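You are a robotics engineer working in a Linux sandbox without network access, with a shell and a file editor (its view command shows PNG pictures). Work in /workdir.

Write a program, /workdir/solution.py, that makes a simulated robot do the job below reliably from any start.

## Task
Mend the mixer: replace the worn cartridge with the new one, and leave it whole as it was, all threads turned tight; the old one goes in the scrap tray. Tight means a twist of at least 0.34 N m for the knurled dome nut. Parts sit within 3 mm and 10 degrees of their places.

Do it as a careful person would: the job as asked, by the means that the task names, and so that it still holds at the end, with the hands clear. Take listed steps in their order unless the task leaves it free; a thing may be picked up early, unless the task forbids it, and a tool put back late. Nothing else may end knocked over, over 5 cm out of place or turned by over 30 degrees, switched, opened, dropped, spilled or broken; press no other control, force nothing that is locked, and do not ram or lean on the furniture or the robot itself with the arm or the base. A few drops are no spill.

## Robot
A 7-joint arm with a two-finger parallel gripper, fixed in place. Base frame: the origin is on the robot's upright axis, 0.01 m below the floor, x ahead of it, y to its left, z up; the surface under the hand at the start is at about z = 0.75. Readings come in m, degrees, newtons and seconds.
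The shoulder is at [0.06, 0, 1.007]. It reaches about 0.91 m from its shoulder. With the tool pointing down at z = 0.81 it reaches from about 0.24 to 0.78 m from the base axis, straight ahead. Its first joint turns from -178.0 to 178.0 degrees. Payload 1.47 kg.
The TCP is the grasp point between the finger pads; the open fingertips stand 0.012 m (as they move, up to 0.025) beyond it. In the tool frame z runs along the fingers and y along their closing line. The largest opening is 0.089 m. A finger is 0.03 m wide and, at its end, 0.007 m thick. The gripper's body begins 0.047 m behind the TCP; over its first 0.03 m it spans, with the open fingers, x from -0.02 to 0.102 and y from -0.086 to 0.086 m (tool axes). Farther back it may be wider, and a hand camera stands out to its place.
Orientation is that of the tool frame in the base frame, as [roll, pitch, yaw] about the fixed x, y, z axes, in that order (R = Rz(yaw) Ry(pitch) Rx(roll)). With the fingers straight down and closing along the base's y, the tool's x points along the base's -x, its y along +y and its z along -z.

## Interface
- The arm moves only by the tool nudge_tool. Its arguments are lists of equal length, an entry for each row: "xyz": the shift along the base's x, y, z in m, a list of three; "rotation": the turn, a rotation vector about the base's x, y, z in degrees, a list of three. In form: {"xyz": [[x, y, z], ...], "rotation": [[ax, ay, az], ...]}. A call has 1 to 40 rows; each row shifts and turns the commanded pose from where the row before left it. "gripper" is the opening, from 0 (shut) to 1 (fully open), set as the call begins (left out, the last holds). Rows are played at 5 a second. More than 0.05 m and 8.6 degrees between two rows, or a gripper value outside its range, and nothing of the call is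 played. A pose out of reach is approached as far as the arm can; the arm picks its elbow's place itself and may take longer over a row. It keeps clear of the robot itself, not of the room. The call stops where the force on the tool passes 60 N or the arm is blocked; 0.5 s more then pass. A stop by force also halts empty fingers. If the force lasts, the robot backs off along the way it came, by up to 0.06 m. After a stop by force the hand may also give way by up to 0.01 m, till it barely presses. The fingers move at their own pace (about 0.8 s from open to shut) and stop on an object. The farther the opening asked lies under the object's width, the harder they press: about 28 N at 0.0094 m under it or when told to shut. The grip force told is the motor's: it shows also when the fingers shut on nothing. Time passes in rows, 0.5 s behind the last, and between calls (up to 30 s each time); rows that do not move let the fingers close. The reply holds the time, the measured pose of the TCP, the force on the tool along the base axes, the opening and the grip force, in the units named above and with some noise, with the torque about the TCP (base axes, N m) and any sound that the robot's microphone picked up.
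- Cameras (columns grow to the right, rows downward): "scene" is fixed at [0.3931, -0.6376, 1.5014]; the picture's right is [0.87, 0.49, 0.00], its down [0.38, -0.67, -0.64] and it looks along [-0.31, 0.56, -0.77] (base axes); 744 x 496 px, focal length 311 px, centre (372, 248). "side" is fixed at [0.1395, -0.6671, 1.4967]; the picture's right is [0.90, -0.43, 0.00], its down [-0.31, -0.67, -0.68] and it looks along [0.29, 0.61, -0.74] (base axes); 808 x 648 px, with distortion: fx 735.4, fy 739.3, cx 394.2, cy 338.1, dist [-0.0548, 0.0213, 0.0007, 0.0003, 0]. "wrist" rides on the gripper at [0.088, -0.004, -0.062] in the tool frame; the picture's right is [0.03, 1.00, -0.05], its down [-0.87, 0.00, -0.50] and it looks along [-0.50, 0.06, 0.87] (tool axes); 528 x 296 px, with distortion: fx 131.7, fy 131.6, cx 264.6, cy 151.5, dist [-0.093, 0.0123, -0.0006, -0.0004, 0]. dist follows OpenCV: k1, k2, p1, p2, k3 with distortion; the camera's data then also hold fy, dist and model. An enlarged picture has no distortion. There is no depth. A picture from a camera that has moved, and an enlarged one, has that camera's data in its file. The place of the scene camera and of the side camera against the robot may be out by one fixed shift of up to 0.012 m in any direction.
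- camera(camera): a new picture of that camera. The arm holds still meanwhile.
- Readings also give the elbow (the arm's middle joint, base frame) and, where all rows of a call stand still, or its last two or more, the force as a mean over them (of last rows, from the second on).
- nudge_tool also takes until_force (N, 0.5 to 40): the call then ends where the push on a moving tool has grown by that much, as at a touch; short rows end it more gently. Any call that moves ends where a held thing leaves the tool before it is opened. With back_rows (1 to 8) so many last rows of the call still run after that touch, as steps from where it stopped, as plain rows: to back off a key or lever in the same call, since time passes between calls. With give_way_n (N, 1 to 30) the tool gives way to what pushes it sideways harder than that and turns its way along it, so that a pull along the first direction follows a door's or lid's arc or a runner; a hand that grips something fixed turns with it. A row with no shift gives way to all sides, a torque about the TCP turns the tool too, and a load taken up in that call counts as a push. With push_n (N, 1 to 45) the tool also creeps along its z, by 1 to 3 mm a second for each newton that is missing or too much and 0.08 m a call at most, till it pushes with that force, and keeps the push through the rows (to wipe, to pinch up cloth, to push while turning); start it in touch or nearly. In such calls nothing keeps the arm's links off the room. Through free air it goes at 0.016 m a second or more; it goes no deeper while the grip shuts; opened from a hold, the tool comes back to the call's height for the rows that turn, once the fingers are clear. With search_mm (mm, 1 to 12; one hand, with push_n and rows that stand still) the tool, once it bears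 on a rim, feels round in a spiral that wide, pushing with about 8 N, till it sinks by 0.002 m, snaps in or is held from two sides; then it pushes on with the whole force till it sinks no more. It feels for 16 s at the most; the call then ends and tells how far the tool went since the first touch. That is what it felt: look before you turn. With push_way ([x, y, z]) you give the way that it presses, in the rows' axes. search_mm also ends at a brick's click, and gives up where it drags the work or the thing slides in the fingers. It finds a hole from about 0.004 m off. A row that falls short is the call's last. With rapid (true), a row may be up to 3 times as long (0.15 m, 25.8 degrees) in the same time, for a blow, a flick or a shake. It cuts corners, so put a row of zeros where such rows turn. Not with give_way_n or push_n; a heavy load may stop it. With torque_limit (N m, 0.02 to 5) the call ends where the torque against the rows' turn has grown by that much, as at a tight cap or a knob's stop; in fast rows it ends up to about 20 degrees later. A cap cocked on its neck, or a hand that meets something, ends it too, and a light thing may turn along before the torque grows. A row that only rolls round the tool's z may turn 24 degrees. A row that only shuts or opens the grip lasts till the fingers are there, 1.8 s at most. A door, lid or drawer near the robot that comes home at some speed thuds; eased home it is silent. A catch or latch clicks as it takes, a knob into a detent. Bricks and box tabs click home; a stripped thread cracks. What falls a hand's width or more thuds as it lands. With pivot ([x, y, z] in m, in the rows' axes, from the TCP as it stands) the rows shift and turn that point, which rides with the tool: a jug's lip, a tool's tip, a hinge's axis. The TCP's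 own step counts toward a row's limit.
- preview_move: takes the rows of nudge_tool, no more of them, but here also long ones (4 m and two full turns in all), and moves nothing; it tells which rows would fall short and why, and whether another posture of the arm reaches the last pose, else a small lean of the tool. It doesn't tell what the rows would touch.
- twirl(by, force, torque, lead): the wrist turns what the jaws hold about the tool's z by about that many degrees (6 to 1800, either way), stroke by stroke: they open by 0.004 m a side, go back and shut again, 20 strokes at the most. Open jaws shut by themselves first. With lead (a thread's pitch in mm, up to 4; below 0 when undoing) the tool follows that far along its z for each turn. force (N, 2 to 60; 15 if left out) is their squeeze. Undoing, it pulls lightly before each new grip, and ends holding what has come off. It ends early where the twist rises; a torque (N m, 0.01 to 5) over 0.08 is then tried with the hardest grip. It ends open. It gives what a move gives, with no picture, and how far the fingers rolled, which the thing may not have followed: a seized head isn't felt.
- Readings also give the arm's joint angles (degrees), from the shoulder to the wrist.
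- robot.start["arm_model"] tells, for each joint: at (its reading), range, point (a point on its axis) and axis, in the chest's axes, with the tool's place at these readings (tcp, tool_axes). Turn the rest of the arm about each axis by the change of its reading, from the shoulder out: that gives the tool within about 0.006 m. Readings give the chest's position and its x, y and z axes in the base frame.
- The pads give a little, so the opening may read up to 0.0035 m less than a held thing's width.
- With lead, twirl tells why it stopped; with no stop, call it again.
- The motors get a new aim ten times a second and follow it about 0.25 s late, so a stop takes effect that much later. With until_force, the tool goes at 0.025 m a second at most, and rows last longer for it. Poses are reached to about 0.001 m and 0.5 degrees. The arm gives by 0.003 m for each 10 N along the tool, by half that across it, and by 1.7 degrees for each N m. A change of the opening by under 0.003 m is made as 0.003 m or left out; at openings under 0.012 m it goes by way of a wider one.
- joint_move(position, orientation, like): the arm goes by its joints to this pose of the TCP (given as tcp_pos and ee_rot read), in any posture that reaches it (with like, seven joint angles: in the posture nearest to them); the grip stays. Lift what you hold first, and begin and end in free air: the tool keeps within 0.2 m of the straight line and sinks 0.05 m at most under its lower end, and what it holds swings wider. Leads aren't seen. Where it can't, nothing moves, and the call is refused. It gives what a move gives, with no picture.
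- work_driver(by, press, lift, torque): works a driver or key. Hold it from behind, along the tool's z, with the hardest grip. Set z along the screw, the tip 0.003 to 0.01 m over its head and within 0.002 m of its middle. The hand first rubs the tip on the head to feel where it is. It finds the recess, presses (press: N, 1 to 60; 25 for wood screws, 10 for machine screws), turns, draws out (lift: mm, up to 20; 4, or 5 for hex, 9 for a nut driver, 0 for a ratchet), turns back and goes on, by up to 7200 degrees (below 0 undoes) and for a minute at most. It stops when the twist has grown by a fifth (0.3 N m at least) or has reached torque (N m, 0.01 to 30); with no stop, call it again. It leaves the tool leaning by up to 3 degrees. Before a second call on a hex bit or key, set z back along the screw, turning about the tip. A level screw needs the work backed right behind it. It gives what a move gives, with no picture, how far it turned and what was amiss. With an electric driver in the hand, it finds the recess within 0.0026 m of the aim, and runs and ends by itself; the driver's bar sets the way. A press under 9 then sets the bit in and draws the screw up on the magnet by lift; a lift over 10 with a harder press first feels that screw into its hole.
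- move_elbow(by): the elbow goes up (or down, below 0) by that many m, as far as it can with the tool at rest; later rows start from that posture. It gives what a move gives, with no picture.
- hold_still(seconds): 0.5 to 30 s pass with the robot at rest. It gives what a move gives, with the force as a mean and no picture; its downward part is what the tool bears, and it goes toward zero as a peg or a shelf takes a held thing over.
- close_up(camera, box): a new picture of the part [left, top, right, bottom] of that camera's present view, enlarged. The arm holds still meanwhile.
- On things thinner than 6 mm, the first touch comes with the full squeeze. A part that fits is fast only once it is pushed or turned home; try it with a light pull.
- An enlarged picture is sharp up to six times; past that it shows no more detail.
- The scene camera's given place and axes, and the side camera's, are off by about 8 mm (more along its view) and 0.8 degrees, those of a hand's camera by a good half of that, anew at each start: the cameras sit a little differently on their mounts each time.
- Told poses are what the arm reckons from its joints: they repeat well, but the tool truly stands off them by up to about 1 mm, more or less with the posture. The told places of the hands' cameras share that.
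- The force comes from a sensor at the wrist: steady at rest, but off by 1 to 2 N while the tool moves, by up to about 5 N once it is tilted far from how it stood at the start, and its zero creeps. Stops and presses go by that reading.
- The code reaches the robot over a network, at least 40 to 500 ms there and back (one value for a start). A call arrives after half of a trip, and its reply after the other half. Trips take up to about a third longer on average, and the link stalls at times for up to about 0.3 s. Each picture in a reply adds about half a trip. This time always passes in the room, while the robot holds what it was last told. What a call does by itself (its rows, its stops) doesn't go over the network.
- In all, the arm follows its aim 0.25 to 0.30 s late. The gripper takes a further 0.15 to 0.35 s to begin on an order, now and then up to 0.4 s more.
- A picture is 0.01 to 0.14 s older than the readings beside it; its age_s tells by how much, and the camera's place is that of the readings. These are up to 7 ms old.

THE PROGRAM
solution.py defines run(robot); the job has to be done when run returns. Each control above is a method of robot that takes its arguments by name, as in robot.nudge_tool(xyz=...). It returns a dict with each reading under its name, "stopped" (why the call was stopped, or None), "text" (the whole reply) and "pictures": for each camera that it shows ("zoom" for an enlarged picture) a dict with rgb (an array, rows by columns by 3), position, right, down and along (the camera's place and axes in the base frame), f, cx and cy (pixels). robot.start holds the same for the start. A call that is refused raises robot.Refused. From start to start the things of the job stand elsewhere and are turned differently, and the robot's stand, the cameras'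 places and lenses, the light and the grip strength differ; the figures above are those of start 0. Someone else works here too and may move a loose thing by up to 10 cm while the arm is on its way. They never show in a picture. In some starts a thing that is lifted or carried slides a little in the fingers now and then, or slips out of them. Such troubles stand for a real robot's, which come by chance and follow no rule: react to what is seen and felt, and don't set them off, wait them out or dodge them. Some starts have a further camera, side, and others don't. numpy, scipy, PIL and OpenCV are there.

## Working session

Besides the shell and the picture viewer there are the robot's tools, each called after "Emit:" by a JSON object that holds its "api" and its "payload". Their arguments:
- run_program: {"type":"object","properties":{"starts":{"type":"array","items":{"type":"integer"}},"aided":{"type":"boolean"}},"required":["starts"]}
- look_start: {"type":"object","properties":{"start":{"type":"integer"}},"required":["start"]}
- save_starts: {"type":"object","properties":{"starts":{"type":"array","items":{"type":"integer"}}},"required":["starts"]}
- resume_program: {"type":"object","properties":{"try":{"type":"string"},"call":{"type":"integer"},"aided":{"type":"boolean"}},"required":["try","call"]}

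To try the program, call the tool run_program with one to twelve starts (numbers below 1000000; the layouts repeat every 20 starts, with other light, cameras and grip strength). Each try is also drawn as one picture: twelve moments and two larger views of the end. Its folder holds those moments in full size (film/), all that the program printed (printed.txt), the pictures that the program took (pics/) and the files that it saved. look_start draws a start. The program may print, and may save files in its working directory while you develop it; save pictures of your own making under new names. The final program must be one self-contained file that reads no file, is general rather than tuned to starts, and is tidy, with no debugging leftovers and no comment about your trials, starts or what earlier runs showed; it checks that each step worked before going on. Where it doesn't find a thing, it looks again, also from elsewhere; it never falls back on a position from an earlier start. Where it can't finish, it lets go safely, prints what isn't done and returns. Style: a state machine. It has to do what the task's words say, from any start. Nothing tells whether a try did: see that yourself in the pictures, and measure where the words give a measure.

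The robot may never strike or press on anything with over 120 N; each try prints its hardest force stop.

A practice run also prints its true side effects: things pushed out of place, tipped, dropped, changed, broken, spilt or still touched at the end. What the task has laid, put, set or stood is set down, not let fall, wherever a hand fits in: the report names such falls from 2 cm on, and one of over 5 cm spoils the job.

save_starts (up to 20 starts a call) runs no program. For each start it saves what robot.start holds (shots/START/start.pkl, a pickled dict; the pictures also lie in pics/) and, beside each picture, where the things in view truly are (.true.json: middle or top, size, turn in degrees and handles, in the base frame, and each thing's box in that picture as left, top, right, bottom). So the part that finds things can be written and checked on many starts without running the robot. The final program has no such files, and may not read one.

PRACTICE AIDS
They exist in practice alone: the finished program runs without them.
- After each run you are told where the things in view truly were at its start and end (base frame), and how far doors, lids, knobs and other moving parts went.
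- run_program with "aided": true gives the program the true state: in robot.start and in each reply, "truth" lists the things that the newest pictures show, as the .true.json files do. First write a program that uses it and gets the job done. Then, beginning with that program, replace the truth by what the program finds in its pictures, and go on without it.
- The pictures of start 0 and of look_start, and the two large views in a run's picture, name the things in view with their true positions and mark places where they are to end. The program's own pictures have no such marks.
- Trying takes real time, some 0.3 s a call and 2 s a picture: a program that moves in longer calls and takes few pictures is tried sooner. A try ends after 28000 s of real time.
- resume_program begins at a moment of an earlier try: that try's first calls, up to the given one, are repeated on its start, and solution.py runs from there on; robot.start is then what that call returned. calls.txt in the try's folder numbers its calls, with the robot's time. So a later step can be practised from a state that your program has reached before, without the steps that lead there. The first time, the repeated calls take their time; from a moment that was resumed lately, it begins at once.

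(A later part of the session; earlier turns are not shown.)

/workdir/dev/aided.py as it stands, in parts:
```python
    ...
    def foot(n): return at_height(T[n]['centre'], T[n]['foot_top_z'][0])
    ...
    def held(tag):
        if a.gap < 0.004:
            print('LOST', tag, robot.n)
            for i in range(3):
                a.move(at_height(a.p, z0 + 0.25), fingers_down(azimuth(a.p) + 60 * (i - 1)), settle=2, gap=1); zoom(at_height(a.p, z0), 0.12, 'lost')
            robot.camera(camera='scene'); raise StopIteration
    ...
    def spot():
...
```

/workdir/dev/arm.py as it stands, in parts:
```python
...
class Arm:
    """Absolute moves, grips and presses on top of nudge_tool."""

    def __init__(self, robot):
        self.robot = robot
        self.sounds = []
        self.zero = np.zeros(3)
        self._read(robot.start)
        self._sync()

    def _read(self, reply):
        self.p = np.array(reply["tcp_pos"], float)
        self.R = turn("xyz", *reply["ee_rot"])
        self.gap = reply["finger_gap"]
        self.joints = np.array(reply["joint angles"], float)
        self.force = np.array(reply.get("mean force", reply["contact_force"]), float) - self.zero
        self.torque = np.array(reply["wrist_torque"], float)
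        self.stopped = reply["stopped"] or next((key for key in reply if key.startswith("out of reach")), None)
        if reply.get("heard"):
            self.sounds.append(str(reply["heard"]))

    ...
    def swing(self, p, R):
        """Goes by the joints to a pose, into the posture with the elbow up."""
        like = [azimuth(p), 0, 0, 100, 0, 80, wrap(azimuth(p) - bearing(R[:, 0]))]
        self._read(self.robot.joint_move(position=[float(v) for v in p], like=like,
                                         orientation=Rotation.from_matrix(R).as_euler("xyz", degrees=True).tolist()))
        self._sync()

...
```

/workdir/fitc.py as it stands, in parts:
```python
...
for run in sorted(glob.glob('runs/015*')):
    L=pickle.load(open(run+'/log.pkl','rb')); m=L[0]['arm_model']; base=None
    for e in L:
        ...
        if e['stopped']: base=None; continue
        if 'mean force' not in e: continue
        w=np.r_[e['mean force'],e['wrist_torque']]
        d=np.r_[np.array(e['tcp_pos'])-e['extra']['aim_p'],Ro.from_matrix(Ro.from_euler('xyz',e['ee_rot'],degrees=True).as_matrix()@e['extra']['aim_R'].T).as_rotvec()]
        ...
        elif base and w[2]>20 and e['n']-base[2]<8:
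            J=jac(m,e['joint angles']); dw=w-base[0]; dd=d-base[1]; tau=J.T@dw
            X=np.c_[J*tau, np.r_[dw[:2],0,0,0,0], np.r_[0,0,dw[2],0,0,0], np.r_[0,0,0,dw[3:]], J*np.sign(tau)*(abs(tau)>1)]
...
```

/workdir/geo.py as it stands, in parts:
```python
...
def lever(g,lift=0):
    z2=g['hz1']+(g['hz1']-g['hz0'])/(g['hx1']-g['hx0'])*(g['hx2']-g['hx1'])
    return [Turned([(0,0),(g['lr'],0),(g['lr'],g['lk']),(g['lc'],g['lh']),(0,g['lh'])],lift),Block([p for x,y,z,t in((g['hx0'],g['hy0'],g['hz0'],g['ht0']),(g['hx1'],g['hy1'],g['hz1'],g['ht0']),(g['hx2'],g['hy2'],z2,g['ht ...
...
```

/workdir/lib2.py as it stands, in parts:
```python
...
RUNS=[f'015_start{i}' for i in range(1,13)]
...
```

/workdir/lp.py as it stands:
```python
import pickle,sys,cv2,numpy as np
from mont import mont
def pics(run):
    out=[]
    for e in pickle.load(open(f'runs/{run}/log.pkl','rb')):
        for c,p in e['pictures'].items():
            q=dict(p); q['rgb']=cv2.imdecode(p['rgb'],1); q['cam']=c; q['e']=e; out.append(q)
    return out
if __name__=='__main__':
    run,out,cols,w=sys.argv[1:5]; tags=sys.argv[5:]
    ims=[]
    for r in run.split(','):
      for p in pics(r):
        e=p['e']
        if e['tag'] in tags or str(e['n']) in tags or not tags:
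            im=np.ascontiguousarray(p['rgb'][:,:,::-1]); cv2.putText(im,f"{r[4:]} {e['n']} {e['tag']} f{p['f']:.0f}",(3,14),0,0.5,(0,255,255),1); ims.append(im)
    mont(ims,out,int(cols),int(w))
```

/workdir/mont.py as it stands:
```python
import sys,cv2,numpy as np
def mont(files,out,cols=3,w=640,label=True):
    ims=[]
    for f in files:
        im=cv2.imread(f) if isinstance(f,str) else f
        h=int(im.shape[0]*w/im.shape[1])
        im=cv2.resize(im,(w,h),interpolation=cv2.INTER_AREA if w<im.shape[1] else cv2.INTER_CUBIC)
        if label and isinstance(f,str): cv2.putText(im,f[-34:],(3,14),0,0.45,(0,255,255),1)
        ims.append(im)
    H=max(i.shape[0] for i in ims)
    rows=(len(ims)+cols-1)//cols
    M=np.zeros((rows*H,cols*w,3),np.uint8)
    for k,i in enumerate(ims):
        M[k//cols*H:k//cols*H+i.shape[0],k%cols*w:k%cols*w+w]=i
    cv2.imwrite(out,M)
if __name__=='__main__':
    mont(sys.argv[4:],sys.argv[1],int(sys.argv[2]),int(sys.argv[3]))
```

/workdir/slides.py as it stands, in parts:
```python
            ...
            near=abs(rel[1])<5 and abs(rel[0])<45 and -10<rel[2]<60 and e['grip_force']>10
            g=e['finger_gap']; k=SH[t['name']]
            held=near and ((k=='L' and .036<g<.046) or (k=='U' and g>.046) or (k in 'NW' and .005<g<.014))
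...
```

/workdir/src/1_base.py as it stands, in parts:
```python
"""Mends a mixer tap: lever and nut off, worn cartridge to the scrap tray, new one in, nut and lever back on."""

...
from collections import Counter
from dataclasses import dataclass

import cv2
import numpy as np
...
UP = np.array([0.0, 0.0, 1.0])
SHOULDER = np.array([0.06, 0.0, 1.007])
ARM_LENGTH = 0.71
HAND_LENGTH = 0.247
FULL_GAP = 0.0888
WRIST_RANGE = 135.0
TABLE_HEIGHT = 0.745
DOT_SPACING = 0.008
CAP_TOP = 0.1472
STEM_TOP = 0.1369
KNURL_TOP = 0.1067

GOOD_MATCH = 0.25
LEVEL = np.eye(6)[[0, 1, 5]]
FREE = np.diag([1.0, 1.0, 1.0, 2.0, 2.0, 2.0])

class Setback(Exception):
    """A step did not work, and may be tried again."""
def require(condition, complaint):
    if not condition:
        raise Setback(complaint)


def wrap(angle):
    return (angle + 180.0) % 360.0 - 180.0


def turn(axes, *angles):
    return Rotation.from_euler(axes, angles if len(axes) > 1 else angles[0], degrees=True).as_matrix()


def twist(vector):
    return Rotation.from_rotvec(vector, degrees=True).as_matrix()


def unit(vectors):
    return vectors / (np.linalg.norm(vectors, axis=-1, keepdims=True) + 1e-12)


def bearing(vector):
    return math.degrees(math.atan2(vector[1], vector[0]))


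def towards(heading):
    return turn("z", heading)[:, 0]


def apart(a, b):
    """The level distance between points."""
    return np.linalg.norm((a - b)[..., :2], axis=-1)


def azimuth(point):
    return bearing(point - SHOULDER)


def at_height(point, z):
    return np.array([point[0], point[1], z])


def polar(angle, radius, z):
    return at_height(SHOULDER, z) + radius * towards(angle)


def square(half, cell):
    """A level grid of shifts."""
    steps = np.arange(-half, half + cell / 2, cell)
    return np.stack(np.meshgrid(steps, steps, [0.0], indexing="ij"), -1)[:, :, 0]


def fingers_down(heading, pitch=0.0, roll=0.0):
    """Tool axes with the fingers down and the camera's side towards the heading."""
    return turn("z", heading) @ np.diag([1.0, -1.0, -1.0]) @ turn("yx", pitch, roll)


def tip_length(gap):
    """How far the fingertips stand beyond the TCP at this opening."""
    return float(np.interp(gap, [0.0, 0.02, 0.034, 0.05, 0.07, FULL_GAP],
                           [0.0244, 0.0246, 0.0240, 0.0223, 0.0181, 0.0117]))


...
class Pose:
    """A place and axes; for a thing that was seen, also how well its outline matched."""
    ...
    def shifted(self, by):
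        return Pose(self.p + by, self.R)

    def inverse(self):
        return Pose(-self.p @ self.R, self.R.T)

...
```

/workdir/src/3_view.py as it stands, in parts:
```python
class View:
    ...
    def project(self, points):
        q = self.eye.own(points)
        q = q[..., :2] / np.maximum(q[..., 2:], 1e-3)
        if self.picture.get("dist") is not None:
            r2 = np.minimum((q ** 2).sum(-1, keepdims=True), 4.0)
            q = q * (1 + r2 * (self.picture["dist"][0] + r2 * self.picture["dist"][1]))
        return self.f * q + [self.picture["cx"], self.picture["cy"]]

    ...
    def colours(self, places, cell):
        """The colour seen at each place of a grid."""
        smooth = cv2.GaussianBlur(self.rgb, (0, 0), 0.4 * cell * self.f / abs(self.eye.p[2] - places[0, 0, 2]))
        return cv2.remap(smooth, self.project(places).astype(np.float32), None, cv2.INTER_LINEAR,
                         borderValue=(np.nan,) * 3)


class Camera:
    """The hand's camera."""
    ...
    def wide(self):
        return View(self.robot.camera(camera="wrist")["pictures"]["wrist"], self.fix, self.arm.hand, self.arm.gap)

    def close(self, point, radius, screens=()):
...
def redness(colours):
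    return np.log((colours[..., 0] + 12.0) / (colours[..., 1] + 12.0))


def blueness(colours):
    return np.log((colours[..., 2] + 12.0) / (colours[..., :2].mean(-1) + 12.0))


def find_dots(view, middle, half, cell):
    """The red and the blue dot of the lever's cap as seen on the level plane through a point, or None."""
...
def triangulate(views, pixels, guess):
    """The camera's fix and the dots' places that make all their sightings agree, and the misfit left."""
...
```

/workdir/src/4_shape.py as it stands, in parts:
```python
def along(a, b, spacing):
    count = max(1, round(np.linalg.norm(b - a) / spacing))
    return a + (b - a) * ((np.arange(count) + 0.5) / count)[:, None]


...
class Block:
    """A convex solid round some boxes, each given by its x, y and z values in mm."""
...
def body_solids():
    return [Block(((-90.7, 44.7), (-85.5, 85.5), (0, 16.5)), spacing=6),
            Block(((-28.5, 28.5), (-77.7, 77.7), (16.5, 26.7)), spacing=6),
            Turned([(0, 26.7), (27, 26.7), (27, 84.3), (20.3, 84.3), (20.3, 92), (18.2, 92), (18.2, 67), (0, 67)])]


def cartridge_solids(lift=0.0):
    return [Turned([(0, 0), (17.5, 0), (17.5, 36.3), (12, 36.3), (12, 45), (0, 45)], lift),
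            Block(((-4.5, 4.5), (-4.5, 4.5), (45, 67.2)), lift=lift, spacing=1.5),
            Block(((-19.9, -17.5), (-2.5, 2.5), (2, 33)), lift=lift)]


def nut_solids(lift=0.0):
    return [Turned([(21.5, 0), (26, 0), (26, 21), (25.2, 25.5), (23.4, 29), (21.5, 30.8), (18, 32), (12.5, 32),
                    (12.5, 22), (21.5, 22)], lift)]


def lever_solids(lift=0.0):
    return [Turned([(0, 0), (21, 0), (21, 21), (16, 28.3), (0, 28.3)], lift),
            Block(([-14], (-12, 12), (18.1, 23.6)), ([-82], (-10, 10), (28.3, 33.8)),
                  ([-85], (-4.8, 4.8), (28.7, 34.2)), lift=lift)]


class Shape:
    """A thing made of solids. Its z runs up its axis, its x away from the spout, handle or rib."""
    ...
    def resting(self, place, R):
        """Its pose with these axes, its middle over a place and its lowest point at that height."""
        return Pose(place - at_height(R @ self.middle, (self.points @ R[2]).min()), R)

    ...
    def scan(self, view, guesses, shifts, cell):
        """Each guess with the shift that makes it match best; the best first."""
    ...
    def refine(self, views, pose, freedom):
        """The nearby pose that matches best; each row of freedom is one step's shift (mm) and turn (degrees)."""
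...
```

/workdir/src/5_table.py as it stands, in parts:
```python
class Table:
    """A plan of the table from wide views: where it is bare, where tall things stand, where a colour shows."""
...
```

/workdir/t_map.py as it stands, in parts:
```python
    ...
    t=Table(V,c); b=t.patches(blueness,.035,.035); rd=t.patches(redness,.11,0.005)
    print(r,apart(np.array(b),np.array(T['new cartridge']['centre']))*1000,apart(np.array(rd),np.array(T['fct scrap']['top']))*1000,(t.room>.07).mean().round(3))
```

View /workdir/v/a.png

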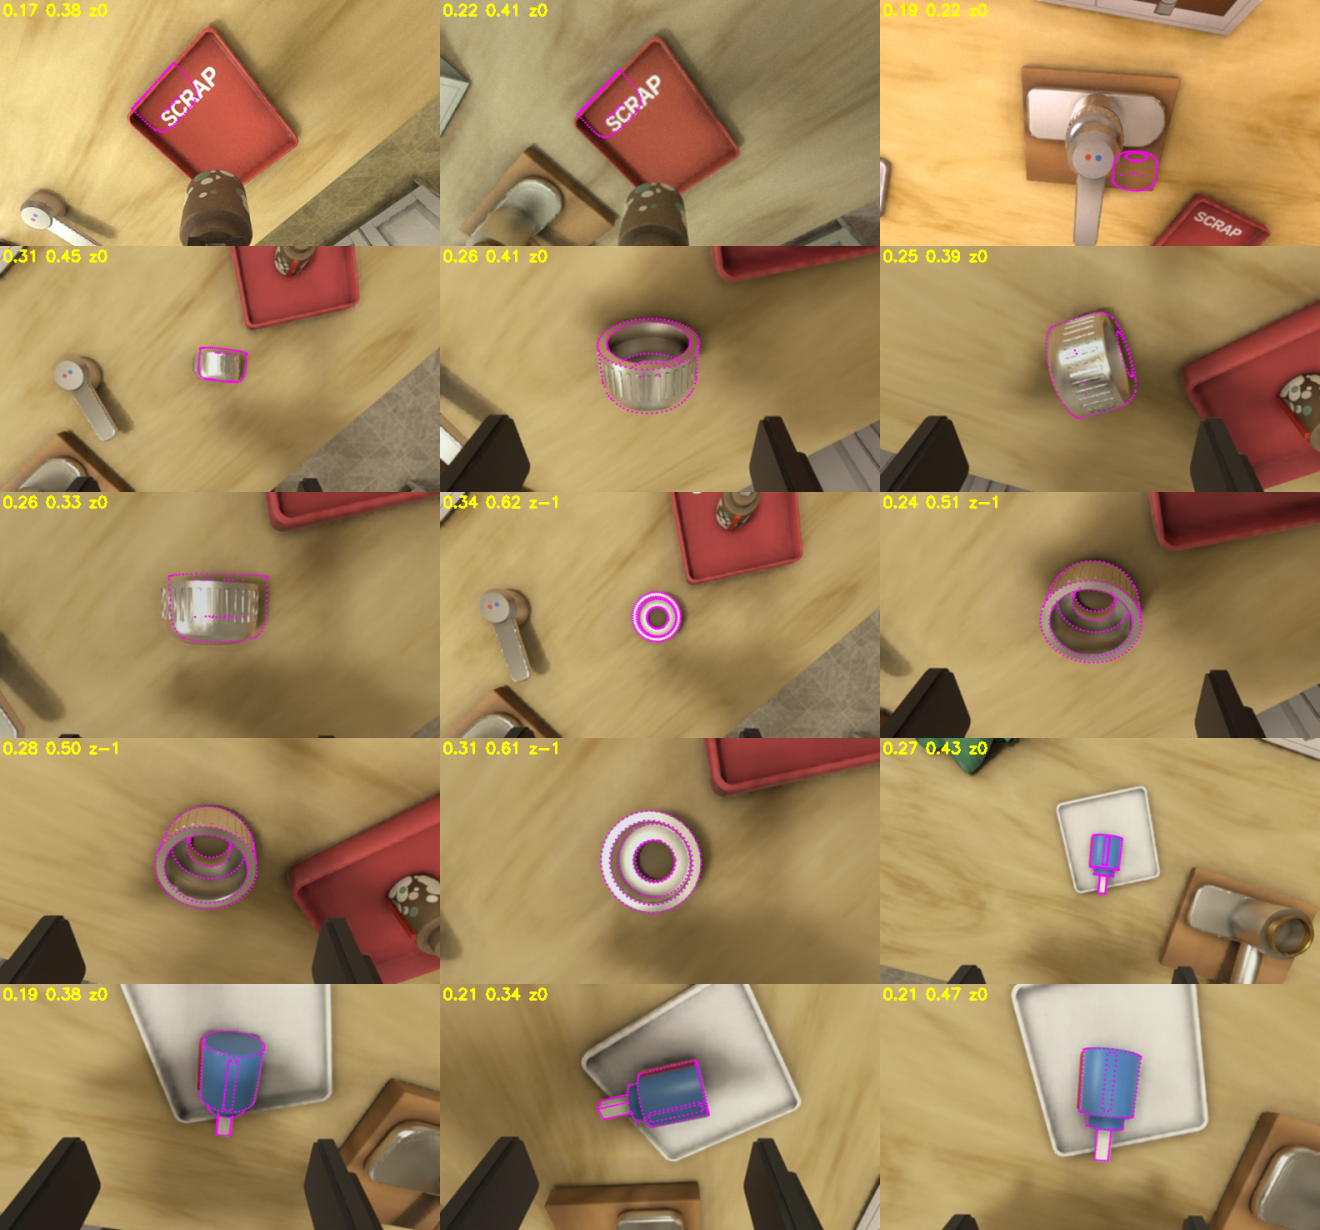

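```bash
cd /workdir && python3 - <<'E'
import pickle,numpy as np,glob,re,collections
from lib2 import *
C=collections.Counter()
for f in glob.glob('runs/*/log.pkl'):
    for e in pickle.load(open(f,'rb')):
        if e.get('stopped'): C[re.sub(r'[\d.]+','#',str(e['stopped']))]+=1
for k,v in C.most_common(): print(v,k[:260])
for r in RUNS[:6]:
    L=pickle.load(open(f'runs/{r}/log.pkl','rb'))
    for e in L:
        if e.get('stopped') and ('torque' in e['stopped'] or 'left' in e['stopped'] or 'held' in e['stopped']):
            for x in L[e['n']-1:e['n']+2]: print(r[-6:],x['n'],x['tag'],x.get('tcp_pos'),x.get('ee_rot'),x.get('contact_force'),x.get('wrist_torque'),x.get('finger_gap'),x['extra']['aim_p']*1000)
E
```

```text
114 stopped in row #: the force on the tool changed by as much as was asked; the commanded pose now lies on the row's line, as far along as the tool got
9 stopped in row #: the held thing left the tool; the commanded pose is now the measured one
7 stopped in row #: the torque grew by the amount asked; the commanded pose is now the measured one
2 stopped in row #: the arm was blocked; the commanded pose is now the measured one
1 stopped in row #: it sank and bears again, or is held from two sides; the commanded pose is now the measured one
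start1 229 screw [0.4752, -0.0774, 0.8534] [179.7, -0.1, 124.4] [-2.6, 0.6, 4.3] [-0.02, 0.05, 0.04] 0.0536 [476.  -77.  851.2]
start1 230 screw [0.4762, -0.0778, 0.8524] [179.9, -0.2, -4.3] [0.2, -0.9, 0.3] [0.23, 0.04, -0.09] 0.0536 [476.  -77.  850.1]
start1 231 screw [0.4762, -0.0778, 0.8524] [179.9, -0.2, -4.2] [-0.1, -0.2, 0.3] [0.03, -0.02, 0.03] 0.0661 [476.2 -77.8 852.4]
start2 208 nut_hand2 None None None None None [201.  491.  759.7]
start2 209 nut_hand2 [0.2004, 0.4919, 0.9512] [180.0, 0.1, 36.0] [-0.2, -0.7, 0.0] [0.1, -0.02, 0.01] 0.0354 [200.6 491.8 950.9]
start2 210 nut_hand2 [0.4635, 0.2077, 0.9508] [-179.9, 0.3, 27.1] [0.0, -0.4, -0.3] [0.04, 0.01, 0.0] 0.0 [463.9 207.8 950.9]
start3 232 screw [0.4053, 0.0791, 0.8535] [179.8, 0.1, 147.9] [-1.6, 0.2, 4.1] [-0.02, -0.04, 0.04] 0.05 [405.   79.  849.5]
start3 233 screw [0.4051, 0.0793, 0.8525] [179.8, 0.4, -79.1] [0.6, 0.3, 0.1] [-0.11, -0.01, -0.25] 0.0495 [405.   79.  848.4]
start3 234 screw [0.4051, 0.0793, 0.8525] [179.8, 0.4, -79.1] [-0.1, 0.3, 0.1] [-0.05, -0.02, 0.01] 0.0628 [405.1  79.3 852.5]
start3 300 lever_on [0.4069, 0.0815, 0.8916] [179.9, -0.6, 9.1] [3.1, 0.1, -0.9] [-0.05, -0.09, -0.01] 0.0405 [406.   81.  873.3]
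start3 301 lever_on [0.4073, 0.0814, 0.8784] [179.9, -0.1, 9.1] [-0.3, 0.2, 1.5] [-0.04, -0.05, -0.02] 0.0405 [406.9  81.5 891.6]
start3 302 lever_on [0.4073, 0.0814, 0.8784] [179.9, -0.1, 9.2] [0.0, 0.3, 0.3] [-0.07, -0.01, 0.01] 0.0405 [407.3  81.4 878.4]
start4 235 screw [0.5151, -0.1797, 0.8561] [-179.9, 0.0, 113.8] [-3.1, 1.1, 2.5] [0.09, -0.25, 0.02] 0.0512 [ 516.  -179.   851.4]
start4 236 screw [0.5158, -0.179, 0.8554] [179.8, 0.6, -27.1] [2.5, -0.9, 0.2] [-0.16, 0.09, -0.08] 0.0512 [ 516.  -179.   850.3]
start4 237 screw [0.5149, -0.179, 0.8554] [179.8, 0.6, -27.0] [0.0, 0.1, 0.1] [-0.03, 0.01, 0.0] 0.0636 [ 515.8 -179.   855.4]
start5 216 screw [0.4521, 0.1366, 0.853] [179.8, 0.1, 154.4] [-2.1, -0.5, 4.3] [0.09, -0.14, -0.03] 0.0503 [453.  137.  851.3]
start5 217 screw [0.4528, 0.1365, 0.852] [-180.0, -0.1, -71.2] [-1.6, 0.9, 2.5] [-0.04, 0.25, -0.07] 0.0503 [453.  137.  850.2]
start5 218 screw [0.4528, 0.1364, 0.852] [-180.0, -0.1, -71.2] [0.2, 0.1, 0.2] [-0.03, 0.01, 0.0] 0.0628 [452.8 136.5 852. ]
start6 267 nut_hand2 None None None None None [481.  289.  773.5]
start6 268 nut_hand2 [0.4809, 0.2887, 0.9685] [-179.7, 0.1, 37.2] [-0.2, -1.0, -0.2] [0.13, -0.02, 0.0] 0.0433 [481.5 288.8 968.7]
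start6 269 nut_hand2 [0.5217, 0.145, 0.9688] [-179.6, -0.1, 17.8] [0.4, -0.9, -0.4] [0.14, 0.06, 0.0] 0.0 [522.5 144.7 968.7]
```

```bash
cd /workdir && cat > src/2_arm.py <<'E'


def overreach(hand):
    """By how much a pose of the hand lies farther out than the arm reaches."""
    wrist = hand.p - HAND_LENGTH * hand.R[:, 2]
    return apart(wrist, SHOULDER) - math.sqrt(ARM_LENGTH ** 2 - (wrist[2] - SHOULDER[2]) ** 2)


def way(start, end, step=0.04):
    """Poses along a straight line, kept within reach and never turning the wrist through its end."""
    angles = []
    for hand in (start, end):
        heading = bearing([hand.R[0, 0] - hand.R[1, 1], hand.R[1, 0] + hand.R[0, 1]])
        lean = Rotation.from_matrix(fingers_down(heading).T @ hand.R).as_rotvec(degrees=True)
        angles.append(np.r_[azimuth(hand.p) + wrap(heading - azimuth(hand.p)), lean])
    span = angles[1] - angles[0]
    rows = max(np.linalg.norm(end.p - start.p) / step, (abs(span[0]) + np.linalg.norm(span[1:])) / 8.2, 1)
    nearest = min(0.33, apart(start.p, SHOULDER), apart(end.p, SHOULDER))
    poses = []
    for share in np.linspace(0, 1, math.ceil(rows) + 1)[1:]:
        p, angle = start.p + share * (end.p - start.p), angles[0] + share * span
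        hand = Pose(p, fingers_down(angle[0]) @ twist(angle[1:]))
        outward = max(nearest - apart(p, SHOULDER), 0) - max(overreach(hand), 0)
        poses.append(hand.shifted(outward * towards(azimuth(p))))
    longest = np.linalg.norm(np.diff([hand.p for hand in [start] + poses], axis=0), axis=1).max()
    return poses if longest < 0.049 or step < 0.01 else way(start, end, 0.7 * step)


class Arm:
    """Absolute moves, grips and presses on top of nudge_tool.

    hand is the measured pose, spot the one it is meant to have, aim the one that it is told.
    """

    def __init__(self, robot):
        self.robot, self.model = robot, robot.start["arm_model"]
        self.sounds = []
        self.holding = 0.0
        self.zero = np.zeros(6)
        self._read(robot.start)
        self.aim = self.spot = self.hand

    def _read(self, reply):
        self.hand = Pose(np.array(reply["tcp_pos"], float), turn("xyz", *reply["ee_rot"]))
        self.gap, self.joints = reply["finger_gap"], reply["joint angles"]
        self.load = np.r_[reply.get("mean force", reply["contact_force"]), reply["wrist_torque"]] - self.zero
        self.stopped = reply["stopped"] or next((key for key in reply if key.startswith("out of reach")), "")
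        if reply.get("heard"):
            self.sounds.append(str(reply["heard"]))

    def _play(self, poses, settle=2, **options):
        """Plays the poses; False if the touch or twist that was asked for ended them early."""
        poses = poses + poses[-1:] * settle
        for first in range(0, len(poses), 40):
            xyz, rotation = [], []
            for pose in poses[first:first + 40]:
                xyz.append(np.round(pose.p - self.aim.p, 4).tolist())
                rotation.append(Rotation.from_matrix(pose.R @ self.aim.R.T).as_rotvec(degrees=True).round(2).tolist())
                self.aim = Pose(self.aim.p + xyz[-1], twist(rotation[-1]) @ self.aim.R)
            self._read(self.robot.nudge_tool(xyz=xyz, rotation=rotation, **options))
            if self.stopped:
                self.aim = self.spot = Pose(self.hand.p, self.aim.R if "row's line" in self.stopped else self.hand.R)
                break
        if self.holding and (self.gap < self.holding / 2 or "left the tool" in self.stopped):
            self.holding = 0.0
            raise Setback("it slipped out of the fingers")
        require(not self.stopped or "asked" in self.stopped, self.stopped)
        return not self.stopped

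    def move(self, hand, step=0.04, **options):
        if np.linalg.norm(self.load[:3]) < 1.5:
            self.aim = Pose(self.hand.p, self.aim.R)
        poses = way(self.aim, hand, step)
        self.spot = poses[-1]
        return self._play(poses, **options)

    def back_off(self, by):
        self.move(Pose(self.hand.p - by * self.spot.R[:, 2], self.spot.R), 0.015)

    def feel(self, hand, force=3.0):
        """Creeps from free air towards a pose; True if it touched something on the way."""
        self.zero, self.load = self.zero + self.load, np.zeros(6)
        return not self.move(hand, 0.0025, until_force=force)

    def swing(self, hand):
        """Goes by the joints to a pose, into the posture with the elbow up."""
        like = [azimuth(hand.p), 0, 0, 100, 0, 80, wrap(azimuth(hand.p) - hand.heading)]
        angles = Rotation.from_matrix(hand.R).as_euler("xyz", degrees=True)
        self._read(self.robot.joint_move(position=hand.p.tolist(), orientation=angles.tolist(), like=like))
        self.aim = self.spot = self.hand
        require(not self.stopped, self.stopped)

    @property
    def wrist(self):
        """How far the hand is turned from facing straight out."""
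        return wrap(self.spot.heading - azimuth(self.spot.p))

    def roll(self, angle, rate=22.0, rise=0.0, settle=2, **options):
        """Turns about the tool's own axis, anticlockwise as seen from above."""
        self.spot = Pose(self.spot.p, self.spot.R @ turn("z", -angle))
        return self._play([self.aim @ Pose(-share * rise * UP, turn("z", -share * angle))
                           for share in np.linspace(0, 1, int(abs(angle) / rate) + 2)[1:]], settle, **options)

    def rock(self):
        self._play([Pose(self.aim.p, self.aim.R @ turn("z", angle)) for angle in (3, 3, -3, -3, 0, 0)])

    def rest(self):
        self._play([self.aim], 0)

    def grip(self, gap):
        self.holding = 0.0
        self._play([self.aim], gripper=min(1.0, gap / FULL_GAP))

    def clasp(self, width):
        self.grip(0.0)
        require(max(0.85 * width - 0.004, 0.001) < self.gap < width + 0.005, "the fingers did not shut on it")
        self.holding = self.gap

    def _give(self):
        """How far the hand shifts and turns for each newton that pushes it up."""
        points, axes = np.array(self.model["point"] + [self.model["tcp"]]), np.array(self.model["axis"])
        for i, angle in enumerate(np.subtract(self.joints, self.model["at"])):
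            R = twist(axes[i] * angle)
            points[i + 1:] = (points[i + 1:] - points[i]) @ R.T + points[i]
            axes[i + 1:] = axes[i + 1:] @ R.T
        shifts = np.cross(axes, points[-1] - points[:-1])
        bends = 0.0011 * shifts[:, 2]
        return bends @ shifts + 0.0003 * UP, np.degrees(bends @ axes)

    def lean(self, force):
        """One step towards bearing down with a force, aiming off sideways by as much as the arm gives."""
        shift, tilt = self._give()
        more = np.clip(force - self.load[2], -8, 8)
        load = self.load[2] + more / 2
        aim = at_height(self.spot.p - load * shift, self.aim.p[2] - more * shift[2])
        self._play(way(self.aim, Pose(aim, twist(-load * tilt) @ self.spot.R), 0.002), 3)
        return abs(more) < 1.5

    def press(self, force):
        return any(self.lean(force) for _ in range(25))
E
cat > src/6_bench.py <<'E'


@dataclass(eq=False)
class Thing:
    name: str
    shape: Shape
    pose: Pose = None

    @property
    def middle(self):
        return self.pose.place(self.shape.middle)


@dataclass(eq=False)
class Part(Thing):
    """A part of the mixer; heights are along its axis, from its foot."""
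    seat: float = 0.0     # height of its foot over the table when it is home
    tips: float = 0.0     # how far down the fingertips come when it stands
    width: float = 0.0    # its width there
    waist: float = 0.0    # where it is gripped when it has fallen over
    girth: float = 0.0    # its width there
    turns: tuple = ()     # headings of the hand, from its own, in which it can be gripped
    rests: tuple = ()     # axes with which it can lie

    def grasp(self, angle):
        """The hand's pose, in the part's own axes, when it grips it from above."""
        return Pose((self.tips + tip_length(self.width)) * UP, fingers_down(angle))


def spun(step, *tilts, span=360):
    return tuple(turn("z", heading) @ tilt for tilt in tilts for heading in range(0, span, step))


class Bench:
    """Knows where the things on the table are, looks for them and carries them about."""

    def __init__(self, arm, camera, mixer, scale, table):
        self.arm, self.camera, self.scale, self.table = arm, camera, scale, table
        upright = np.eye(3)
        self.lever = Part("lever", Shape(lever_solids(), scale), None,
                          *np.array([LEVER_SEAT, 2, 42, 0, 42]) * scale / 1000, (0, 180),
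                          spun(8, upright, turn("xy", 90, -7), turn("xy", -90, -7), turn("xy", 180, 3)))
        self.nut = Part("nut", Shape(nut_solids(), scale), None,
                        *np.array([NUT_SEAT, 2.5, 52, 12, 52]) * scale / 1000, tuple(range(0, 360, 20)),
                        (upright, turn("x", 180)) + spun(12, turn("y", 90)))
        self.worn, self.new = (Part(name, Shape(cartridge_solids(), scale), None,
                                    *np.array([CARTRIDGE_SEAT, 48, 9, 20, 35]) * scale / 1000, (0, 90, 180, 270),
                                    spun(15, upright, span=90) + spun(10, turn("y", 90)))
                               for name in ("worn cartridge", "new cartridge"))
        self.mixer = Thing("mixer", None, mixer)
        self.build(self.worn, self.nut, self.lever)
        self.carried = self.held = None
        self.blue_places = table.patches(blueness, 0.035, 0.035)
        self.tray, *self.red_places = table.patches(redness, 0.11, 0.005)
        self.spares = None

    def build(self, *parts):
        """Notes which parts the mixer now has."""
        layers = [cartridge_solids(CARTRIDGE_SEAT), nut_solids(NUT_SEAT), lever_solids(LEVER_SEAT)]
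        self.mixer.shape = Shape(sum(layers[:len(parts)], body_solids()), self.scale)
        for part in parts:
            part.pose = None

    def home(self, part):
        return self.mixer.pose.shifted(part.seat * UP)

    def others(self, but=None):
        return [part for part in (self.lever, self.nut, self.worn, self.new)
                if part.pose and part not in (but, self.carried)]

    def obstacles(self, but=None):
        spout = self.mixer.pose.place(along(np.array([-0.115, 0, 0.085]), 0.085 * UP, 0.01) * self.scale)
        things = [thing.pose.place(thing.shape.points[::7]) for thing in self.others(but) + [self.mixer]]
        return np.vstack([self.table.obstacles, spout] + things)

    def choose(self, hands, merits, gap, part):
        """The index of the hand pose that has merit, is within reach and is clear of other things, and its clearance."""
        obstacles = self.obstacles(part)
        clear = np.array([clearance(hand, gap, obstacles) if feasible(hand) else -1.0 for hand in hands])
        best = np.argmax(np.minimum(clear, 0.025) + 3 * np.minimum(clear, 0.008) + merits)
        require(clear[best] > -1.0, f"the {part.name} is out of reach")
        return best, clear[best]

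    def hover(self, place, R=None):
        """Rises, then goes over a place at a height that clears everything on the way."""
        R = fingers_down(azimuth(place)) if R is None else R
        here, obstacles = self.arm.spot, self.obstacles()
        for z in self.table.z + CAP_TOP * self.scale + np.arange(0.055, 0.17, 0.02):
            start, end = Pose(at_height(here.p, z), here.R), Pose(at_height(place, z), R)
            if min(clearance(hand, self.arm.gap, obstacles) for hand in way(start, end)) > 0.012:
                break
        if z > self.arm.hand.p[2] + 0.005:
            self.arm.move(start, 0.03)
        self.arm.move(end)

    def search(self, hints):
        """Places to look at: the hints, then the rest of the table, the nearest first."""
        places = at_height(hints[0], self.table.z) + square(0.66, 0.11).reshape(-1, 3)
        high = self.table.obstacles[self.table.obstacles[:, 2] > self.table.z + 0.15]
        return [at_height(hint, self.table.z) for hint in hints] + [
            place for place in places[np.argsort(apart(places, hints[0]))[1:]]
            if 0.27 < apart(place, SHOULDER) < 0.76 and abs(azimuth(place) - azimuth(self.mixer.pose.p)) < 80
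            and not (apart(high, place) < 0.01).any()]

    def find_mixer(self, angle=0.0):
        """Finds where the mixer now stands, and ends over it with the hand turned by an angle from its heading."""
        mixer, shape = self.mixer, self.mixer.shape
        guesses = [turn("z", mixer.pose.heading + off) for off in range(-48, 49, 4)]
        for place in self.search([mixer.pose.p]):
            pose = Pose(place, mixer.pose.R)
            for _ in range(3):
                self.hover(pose.p, fingers_down(pose.heading + angle))
                screens = [(self.carried.shape, self.arm.hand @ self.held)] if self.carried else []
                view = self.camera.close(pose.p + 0.07 * UP, 0.095, screens)
                found = shape.scan(view, [Pose(pose.p, R) for R in guesses], square(0.06, 0.003), 0.003)
                pose = best_of(shape.refine([view], guess, LEVEL) for guess in [pose] + found[:2])
                if pose.match < GOOD_MATCH:
                    break
                if apart(pose.p, self.arm.hand.p) < 0.012 or overreach(Pose(at_height(pose.p, self.arm.hand.p[2]),
                                                                            self.arm.hand.R)) > 0:
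                    mixer.pose = pose
                    return
        raise Setback("the mixer is nowhere to be seen")

    def find_tray(self):
        """Finds the middle of the red scrap tray."""
        for place in self.search([self.tray] + self.red_places):
            for _ in range(3):
                self.hover(place)
                places = place + 0.015 * UP + square(0.18, 0.003)
                red = redness(self.camera.close(place, 0.13).colours(places, 0.003))
                red = np.nan_to_num(red - np.nanmedian(red))
                smooth = ndimage.gaussian_filter(red, 5)
                patches, _ = ndimage.label(ndimage.binary_opening(ndimage.median_filter(red, 7) > 0.6 * smooth.max(),
                                                                  iterations=3))
                patch = places[patches == patches.flat[smooth.argmax()]]
                middle, sides, _ = cv2.minAreaRect(np.float32(1000 * patch[:, :2]))
                last, place = place, at_height(np.array(middle) / 1000, self.table.z)
                if smooth.max() < 0.25 or max(sides) > 180 or apart(place, self.mixer.middle) < 0.08:
                    break
                if apart(place, last) < 0.015 and min(sides) > 85:
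                    self.tray = place
                    return
        raise Setback("the scrap tray is nowhere to be seen")

    def find(self, part):
        """Finds where and how a part lies, on the table or on top of the mixer."""
        shape = part.shape
        if self.arm.gap < 0.06:
            self.hover(self.arm.spot.p, self.arm.spot.R)
            self.arm.grip(FULL_GAP)
        for place in self.search([part.middle] if part.pose else self.blue_places):
            self.hover(place)
            view = self.look(place + 0.02 * UP, shape.radius + 0.065)
            guesses = [shape.resting(place + 0.003 * UP, R) for R in part.rests]
            found = shape.scan(view, guesses, square(0.06, 0.003), 0.003)[:8]
            if apart(place, self.mixer.pose.p) < 0.08:
                heights = np.arange(0, 0.03, 0.002)[:, None] * UP
                found += shape.scan(view, [self.home(part)], square(0.004, 0.002)[:, :, None] + heights, 0.002)
            found = [pose for pose in (shape.refine([view], guess, LEVEL) for guess in found) if pose.match > GOOD_MATCH]
            while found:
                middle = best_of(found).place(shape.middle)
                near = [apart(pose.place(shape.middle), middle) < 0.02 for pose in found]
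                if self.examine(part, list(itertools.compress(found, near)), middle, view):
                    return
                found = [pose for pose, tried in zip(found, near) if not tried]
        raise Setback(f"the {part.name} is nowhere to be seen")

    def look(self, point, radius):
        return self.camera.close(point, radius, [(self.mixer.shape, self.mixer.pose)])

    def examine(self, part, guesses, middle, first):
        """Looks at what may be a part from two more sides, and notes its pose if it is."""
        shape, views = part.shape, [first]
        for heading in azimuth(middle) + np.array([-70, 70]):
            self.hover(middle + 0.025 * towards(heading), fingers_down(heading))
            views.append(self.look(middle, shape.radius + 0.02))
        sight = np.arange(-0.008, 0.03, 0.002)[:, None] * unit(first.eye.p - middle)
        pose = best_of(shape.refine(views, guess, FREE) for guess in shape.scan(views[1], guesses, sight, 0.002)[:3])
        if pose.R[2, 2] > math.cos(math.radians(4)):
            pose = shape.refine(views, Pose(pose.p, turn("z", pose.heading)), UPRIGHT)
        patch = pose.place(shape.middle) + square(0.012, 0.003)
        blue = np.median(np.nan_to_num([blueness(view.colours(patch, 0.003)) for view in views])) > 0.2
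        if pose.match < GOOD_MATCH or blue != (part is self.new):
            return False
        if part is self.new:
            rib = along(np.array([-18.9, 0, 16]), np.array([-18.9, 0, 33]), 2)[None] * shape.mm
            pose = max((Pose(pose.p, pose.R @ turn("z", angle), pose.match) for angle in part.turns), key=lambda trial: sum(
                np.nansum(np.exp(2 * redness(view.colours(trial.place(rib), 0.001)))) for view in views))
        part.pose = pose
        return True

    def approach(self, thing, hand, width):
        """Comes down round a thing with open fingers, looking on the way that it is still there."""
        self.hover(hand.p - 0.05 * hand.R[:, 2], hand.R)
        self.arm.grip(width + 0.022)
        self.arm.move(hand.shifted(-0.05 * hand.R[:, 2]), 0.025)
        view = self.camera.close(thing.middle, min(thing.shape.radius + 0.015, 0.095))
        pose = thing.shape.refine([view], thing.pose, LEVEL)
        require(pose.match > 0.7 * GOOD_MATCH and apart(pose.p, thing.pose.p) < 0.004, f"the {thing.name} has moved")
        require(not self.arm.feel(hand, 4.0), "something is in the way of the fingers")

    def pull(self, part, height, patience=80):
        """Lifts the gripped part, never so hard that the mixer would follow, and rocks it where it sticks."""
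        self.held = self.arm.hand.inverse() @ part.pose
        top = self.arm.hand.p[2] + height
        stuck = 0
        while self.arm.hand.p[2] < top or self.arm.load[2] < -2.5:
            if stuck > patience or self.arm.hand.p[2] > top + 0.012:
                self.arm.press(0.0)
                return False
            self.arm.lean(-min(6.0 + 0.08 * stuck, 9.5))
            if self.arm.load[2] < -4.0:
                stuck += 1
                self.arm.rock()
        self.carried = part
        return True

    def take(self, part, hand, width):
        self.approach(part, hand, width)
        self.arm.clasp(width)
        require(self.pull(part, 0.025 if self.on_mixer(part) else 0.002), f"the {part.name} does not come up")

    def on_mixer(self, part):
        return apart(part.pose.p, self.mixer.pose.p) < 0.015 and part.pose.p[2] > self.table.z + 0.05

    def upright_grasps(self, part):
        """Ways to grip a standing part: (hand, width, axes in which to lay it with the hand facing out, merit)."""
        for angle in part.turns:
            hand = part.pose @ part.grasp(angle)
            own = 0 if part is self.nut else angle
            awkward = abs(wrap(hand.heading - azimuth(hand.p))) / 3 + abs(wrap(own))
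            yield hand, part.width, fingers_down(own), -0.0001 * awkward

    def fallen_grasps(self, part):
        """Ways to grip a fallen part; those that also turn it towards upright have more merit."""
        pose, top = part.pose, bearing(part.pose.R[:, 2])
        tilt = math.degrees(math.acos(max(pose.R[2, 2], -1)))
        if part is self.lever and tilt < 135:
            handle = pose.place(np.array([-50, 0, 26.3]) * part.shape.mm) + (tip_length(0) - 0.009) * UP
            for side in (-1, 1):
                yield Pose(handle, fingers_down(top + 90 * side)), 0.006, fingers_down(0, 0, -50 * side), 0.0
            return
        if tilt < 150:
            headings = [top]
        else:
            headings = pose.heading + np.array([-90, 90] if part is self.lever else part.turns)
        tilt = min(tilt, 90)
        for heading in headings:
            for about, pitch, more in ((0, -0.31 * tilt, tilt), (0, 0, 0), (180, 0, 0)):
                R = fingers_down(heading + about, pitch)
                hand = Pose(pose.place(part.waist * UP) + (0.01 - tip_length(part.girth)) * R[:, 2], R)
                awkward = abs(wrap(heading + about - azimuth(hand.p)))
                yield hand, part.girth, fingers_down(about, pitch + more), 0.03 * bool(more) - 0.00003 * awkward

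    def pick_up(self, part):
        """Picks a part up as it lies; gives the axes in which to lay it so that it stands better."""
        self.find(part)
        standing = part.pose.R[2, 2] > 0.85
        hands, widths, lays, merits = zip(*(self.upright_grasps if standing else self.fallen_grasps)(part))
        best, _ = self.choose(hands, merits, widths[0] + 0.022, part)
        if standing and part is self.nut:
            part.pose = hands[best] @ part.grasp(0).inverse()
        self.take(part, hands[best], widths[best])
        return lays[best]

    def fetch(self, part):
        """Ends with a part upright in the hand, so turned that it can go onto the mixer."""
        for _ in range(6):
            lay = self.pick_up(part)
            if self.held.R[2, 2] < -0.98 and feasible(self.home(part) @ self.held.inverse()):
                return
            self.park(lay)
        raise Setback(f"the {part.name} cannot be stood up")

    def lay(self, places, merits, R):
        """Sets the carried part down at the best of some places, with axes near R as seen facing out."""
        part, options = self.carried, []
        for (place, merit), off in itertools.product(zip(places, merits), range(-120, 121, 30)):
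            pose = part.shape.resting(place, turn("z", azimuth(place) + off) @ R @ self.held.R)
            options.append((pose @ self.held.inverse(), merit - 0.0001 * abs(off)))
        hands, merits = zip(*options)
        gap = self.arm.gap + 0.022
        hand = hands[self.choose(hands, merits, gap, part)[0]]
        self.hover(hand.p, hand.R)
        self.arm.move(hand.shifted(0.04 * UP), 0.025)
        if not self.arm.feel(hand.shifted(-0.01 * UP)):
            self.table.room[apart(self.table.places, hand.p) < 0.12] = 0.0
            raise Setback("there is no table under the hand")
        part.pose, self.carried = hand @ self.held, None
        self.arm.grip(gap)
        self.arm.back_off(0.05)

    def park(self, R=fingers_down(0)):
        """Sets the carried part down on bare table, behind the line from the spares to the scrap tray."""
        places, room = self.table.places[::5, ::5].reshape(-1, 3), self.table.room[::5, ::5].ravel()
        for middle, radius in [(part.middle, part.shape.radius) for part in self.others()] + [
                (self.mixer.middle, 0.11), (self.tray, 0.08)]:
            room = np.minimum(room, apart(places, middle) - radius)
        across, behind, _ = Pose(self.spares, turn("z", bearing(self.tray - self.spares))).own(places).T
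        behind *= np.sign(azimuth(self.spares) - azimuth(self.tray))
        inside = np.min([behind, across + 0.05, apart(self.tray, self.spares) - across], 0) + 0.06
        stretch = np.maximum(np.abs(apart(places, SHOULDER) - 0.52) - 0.08, 0)
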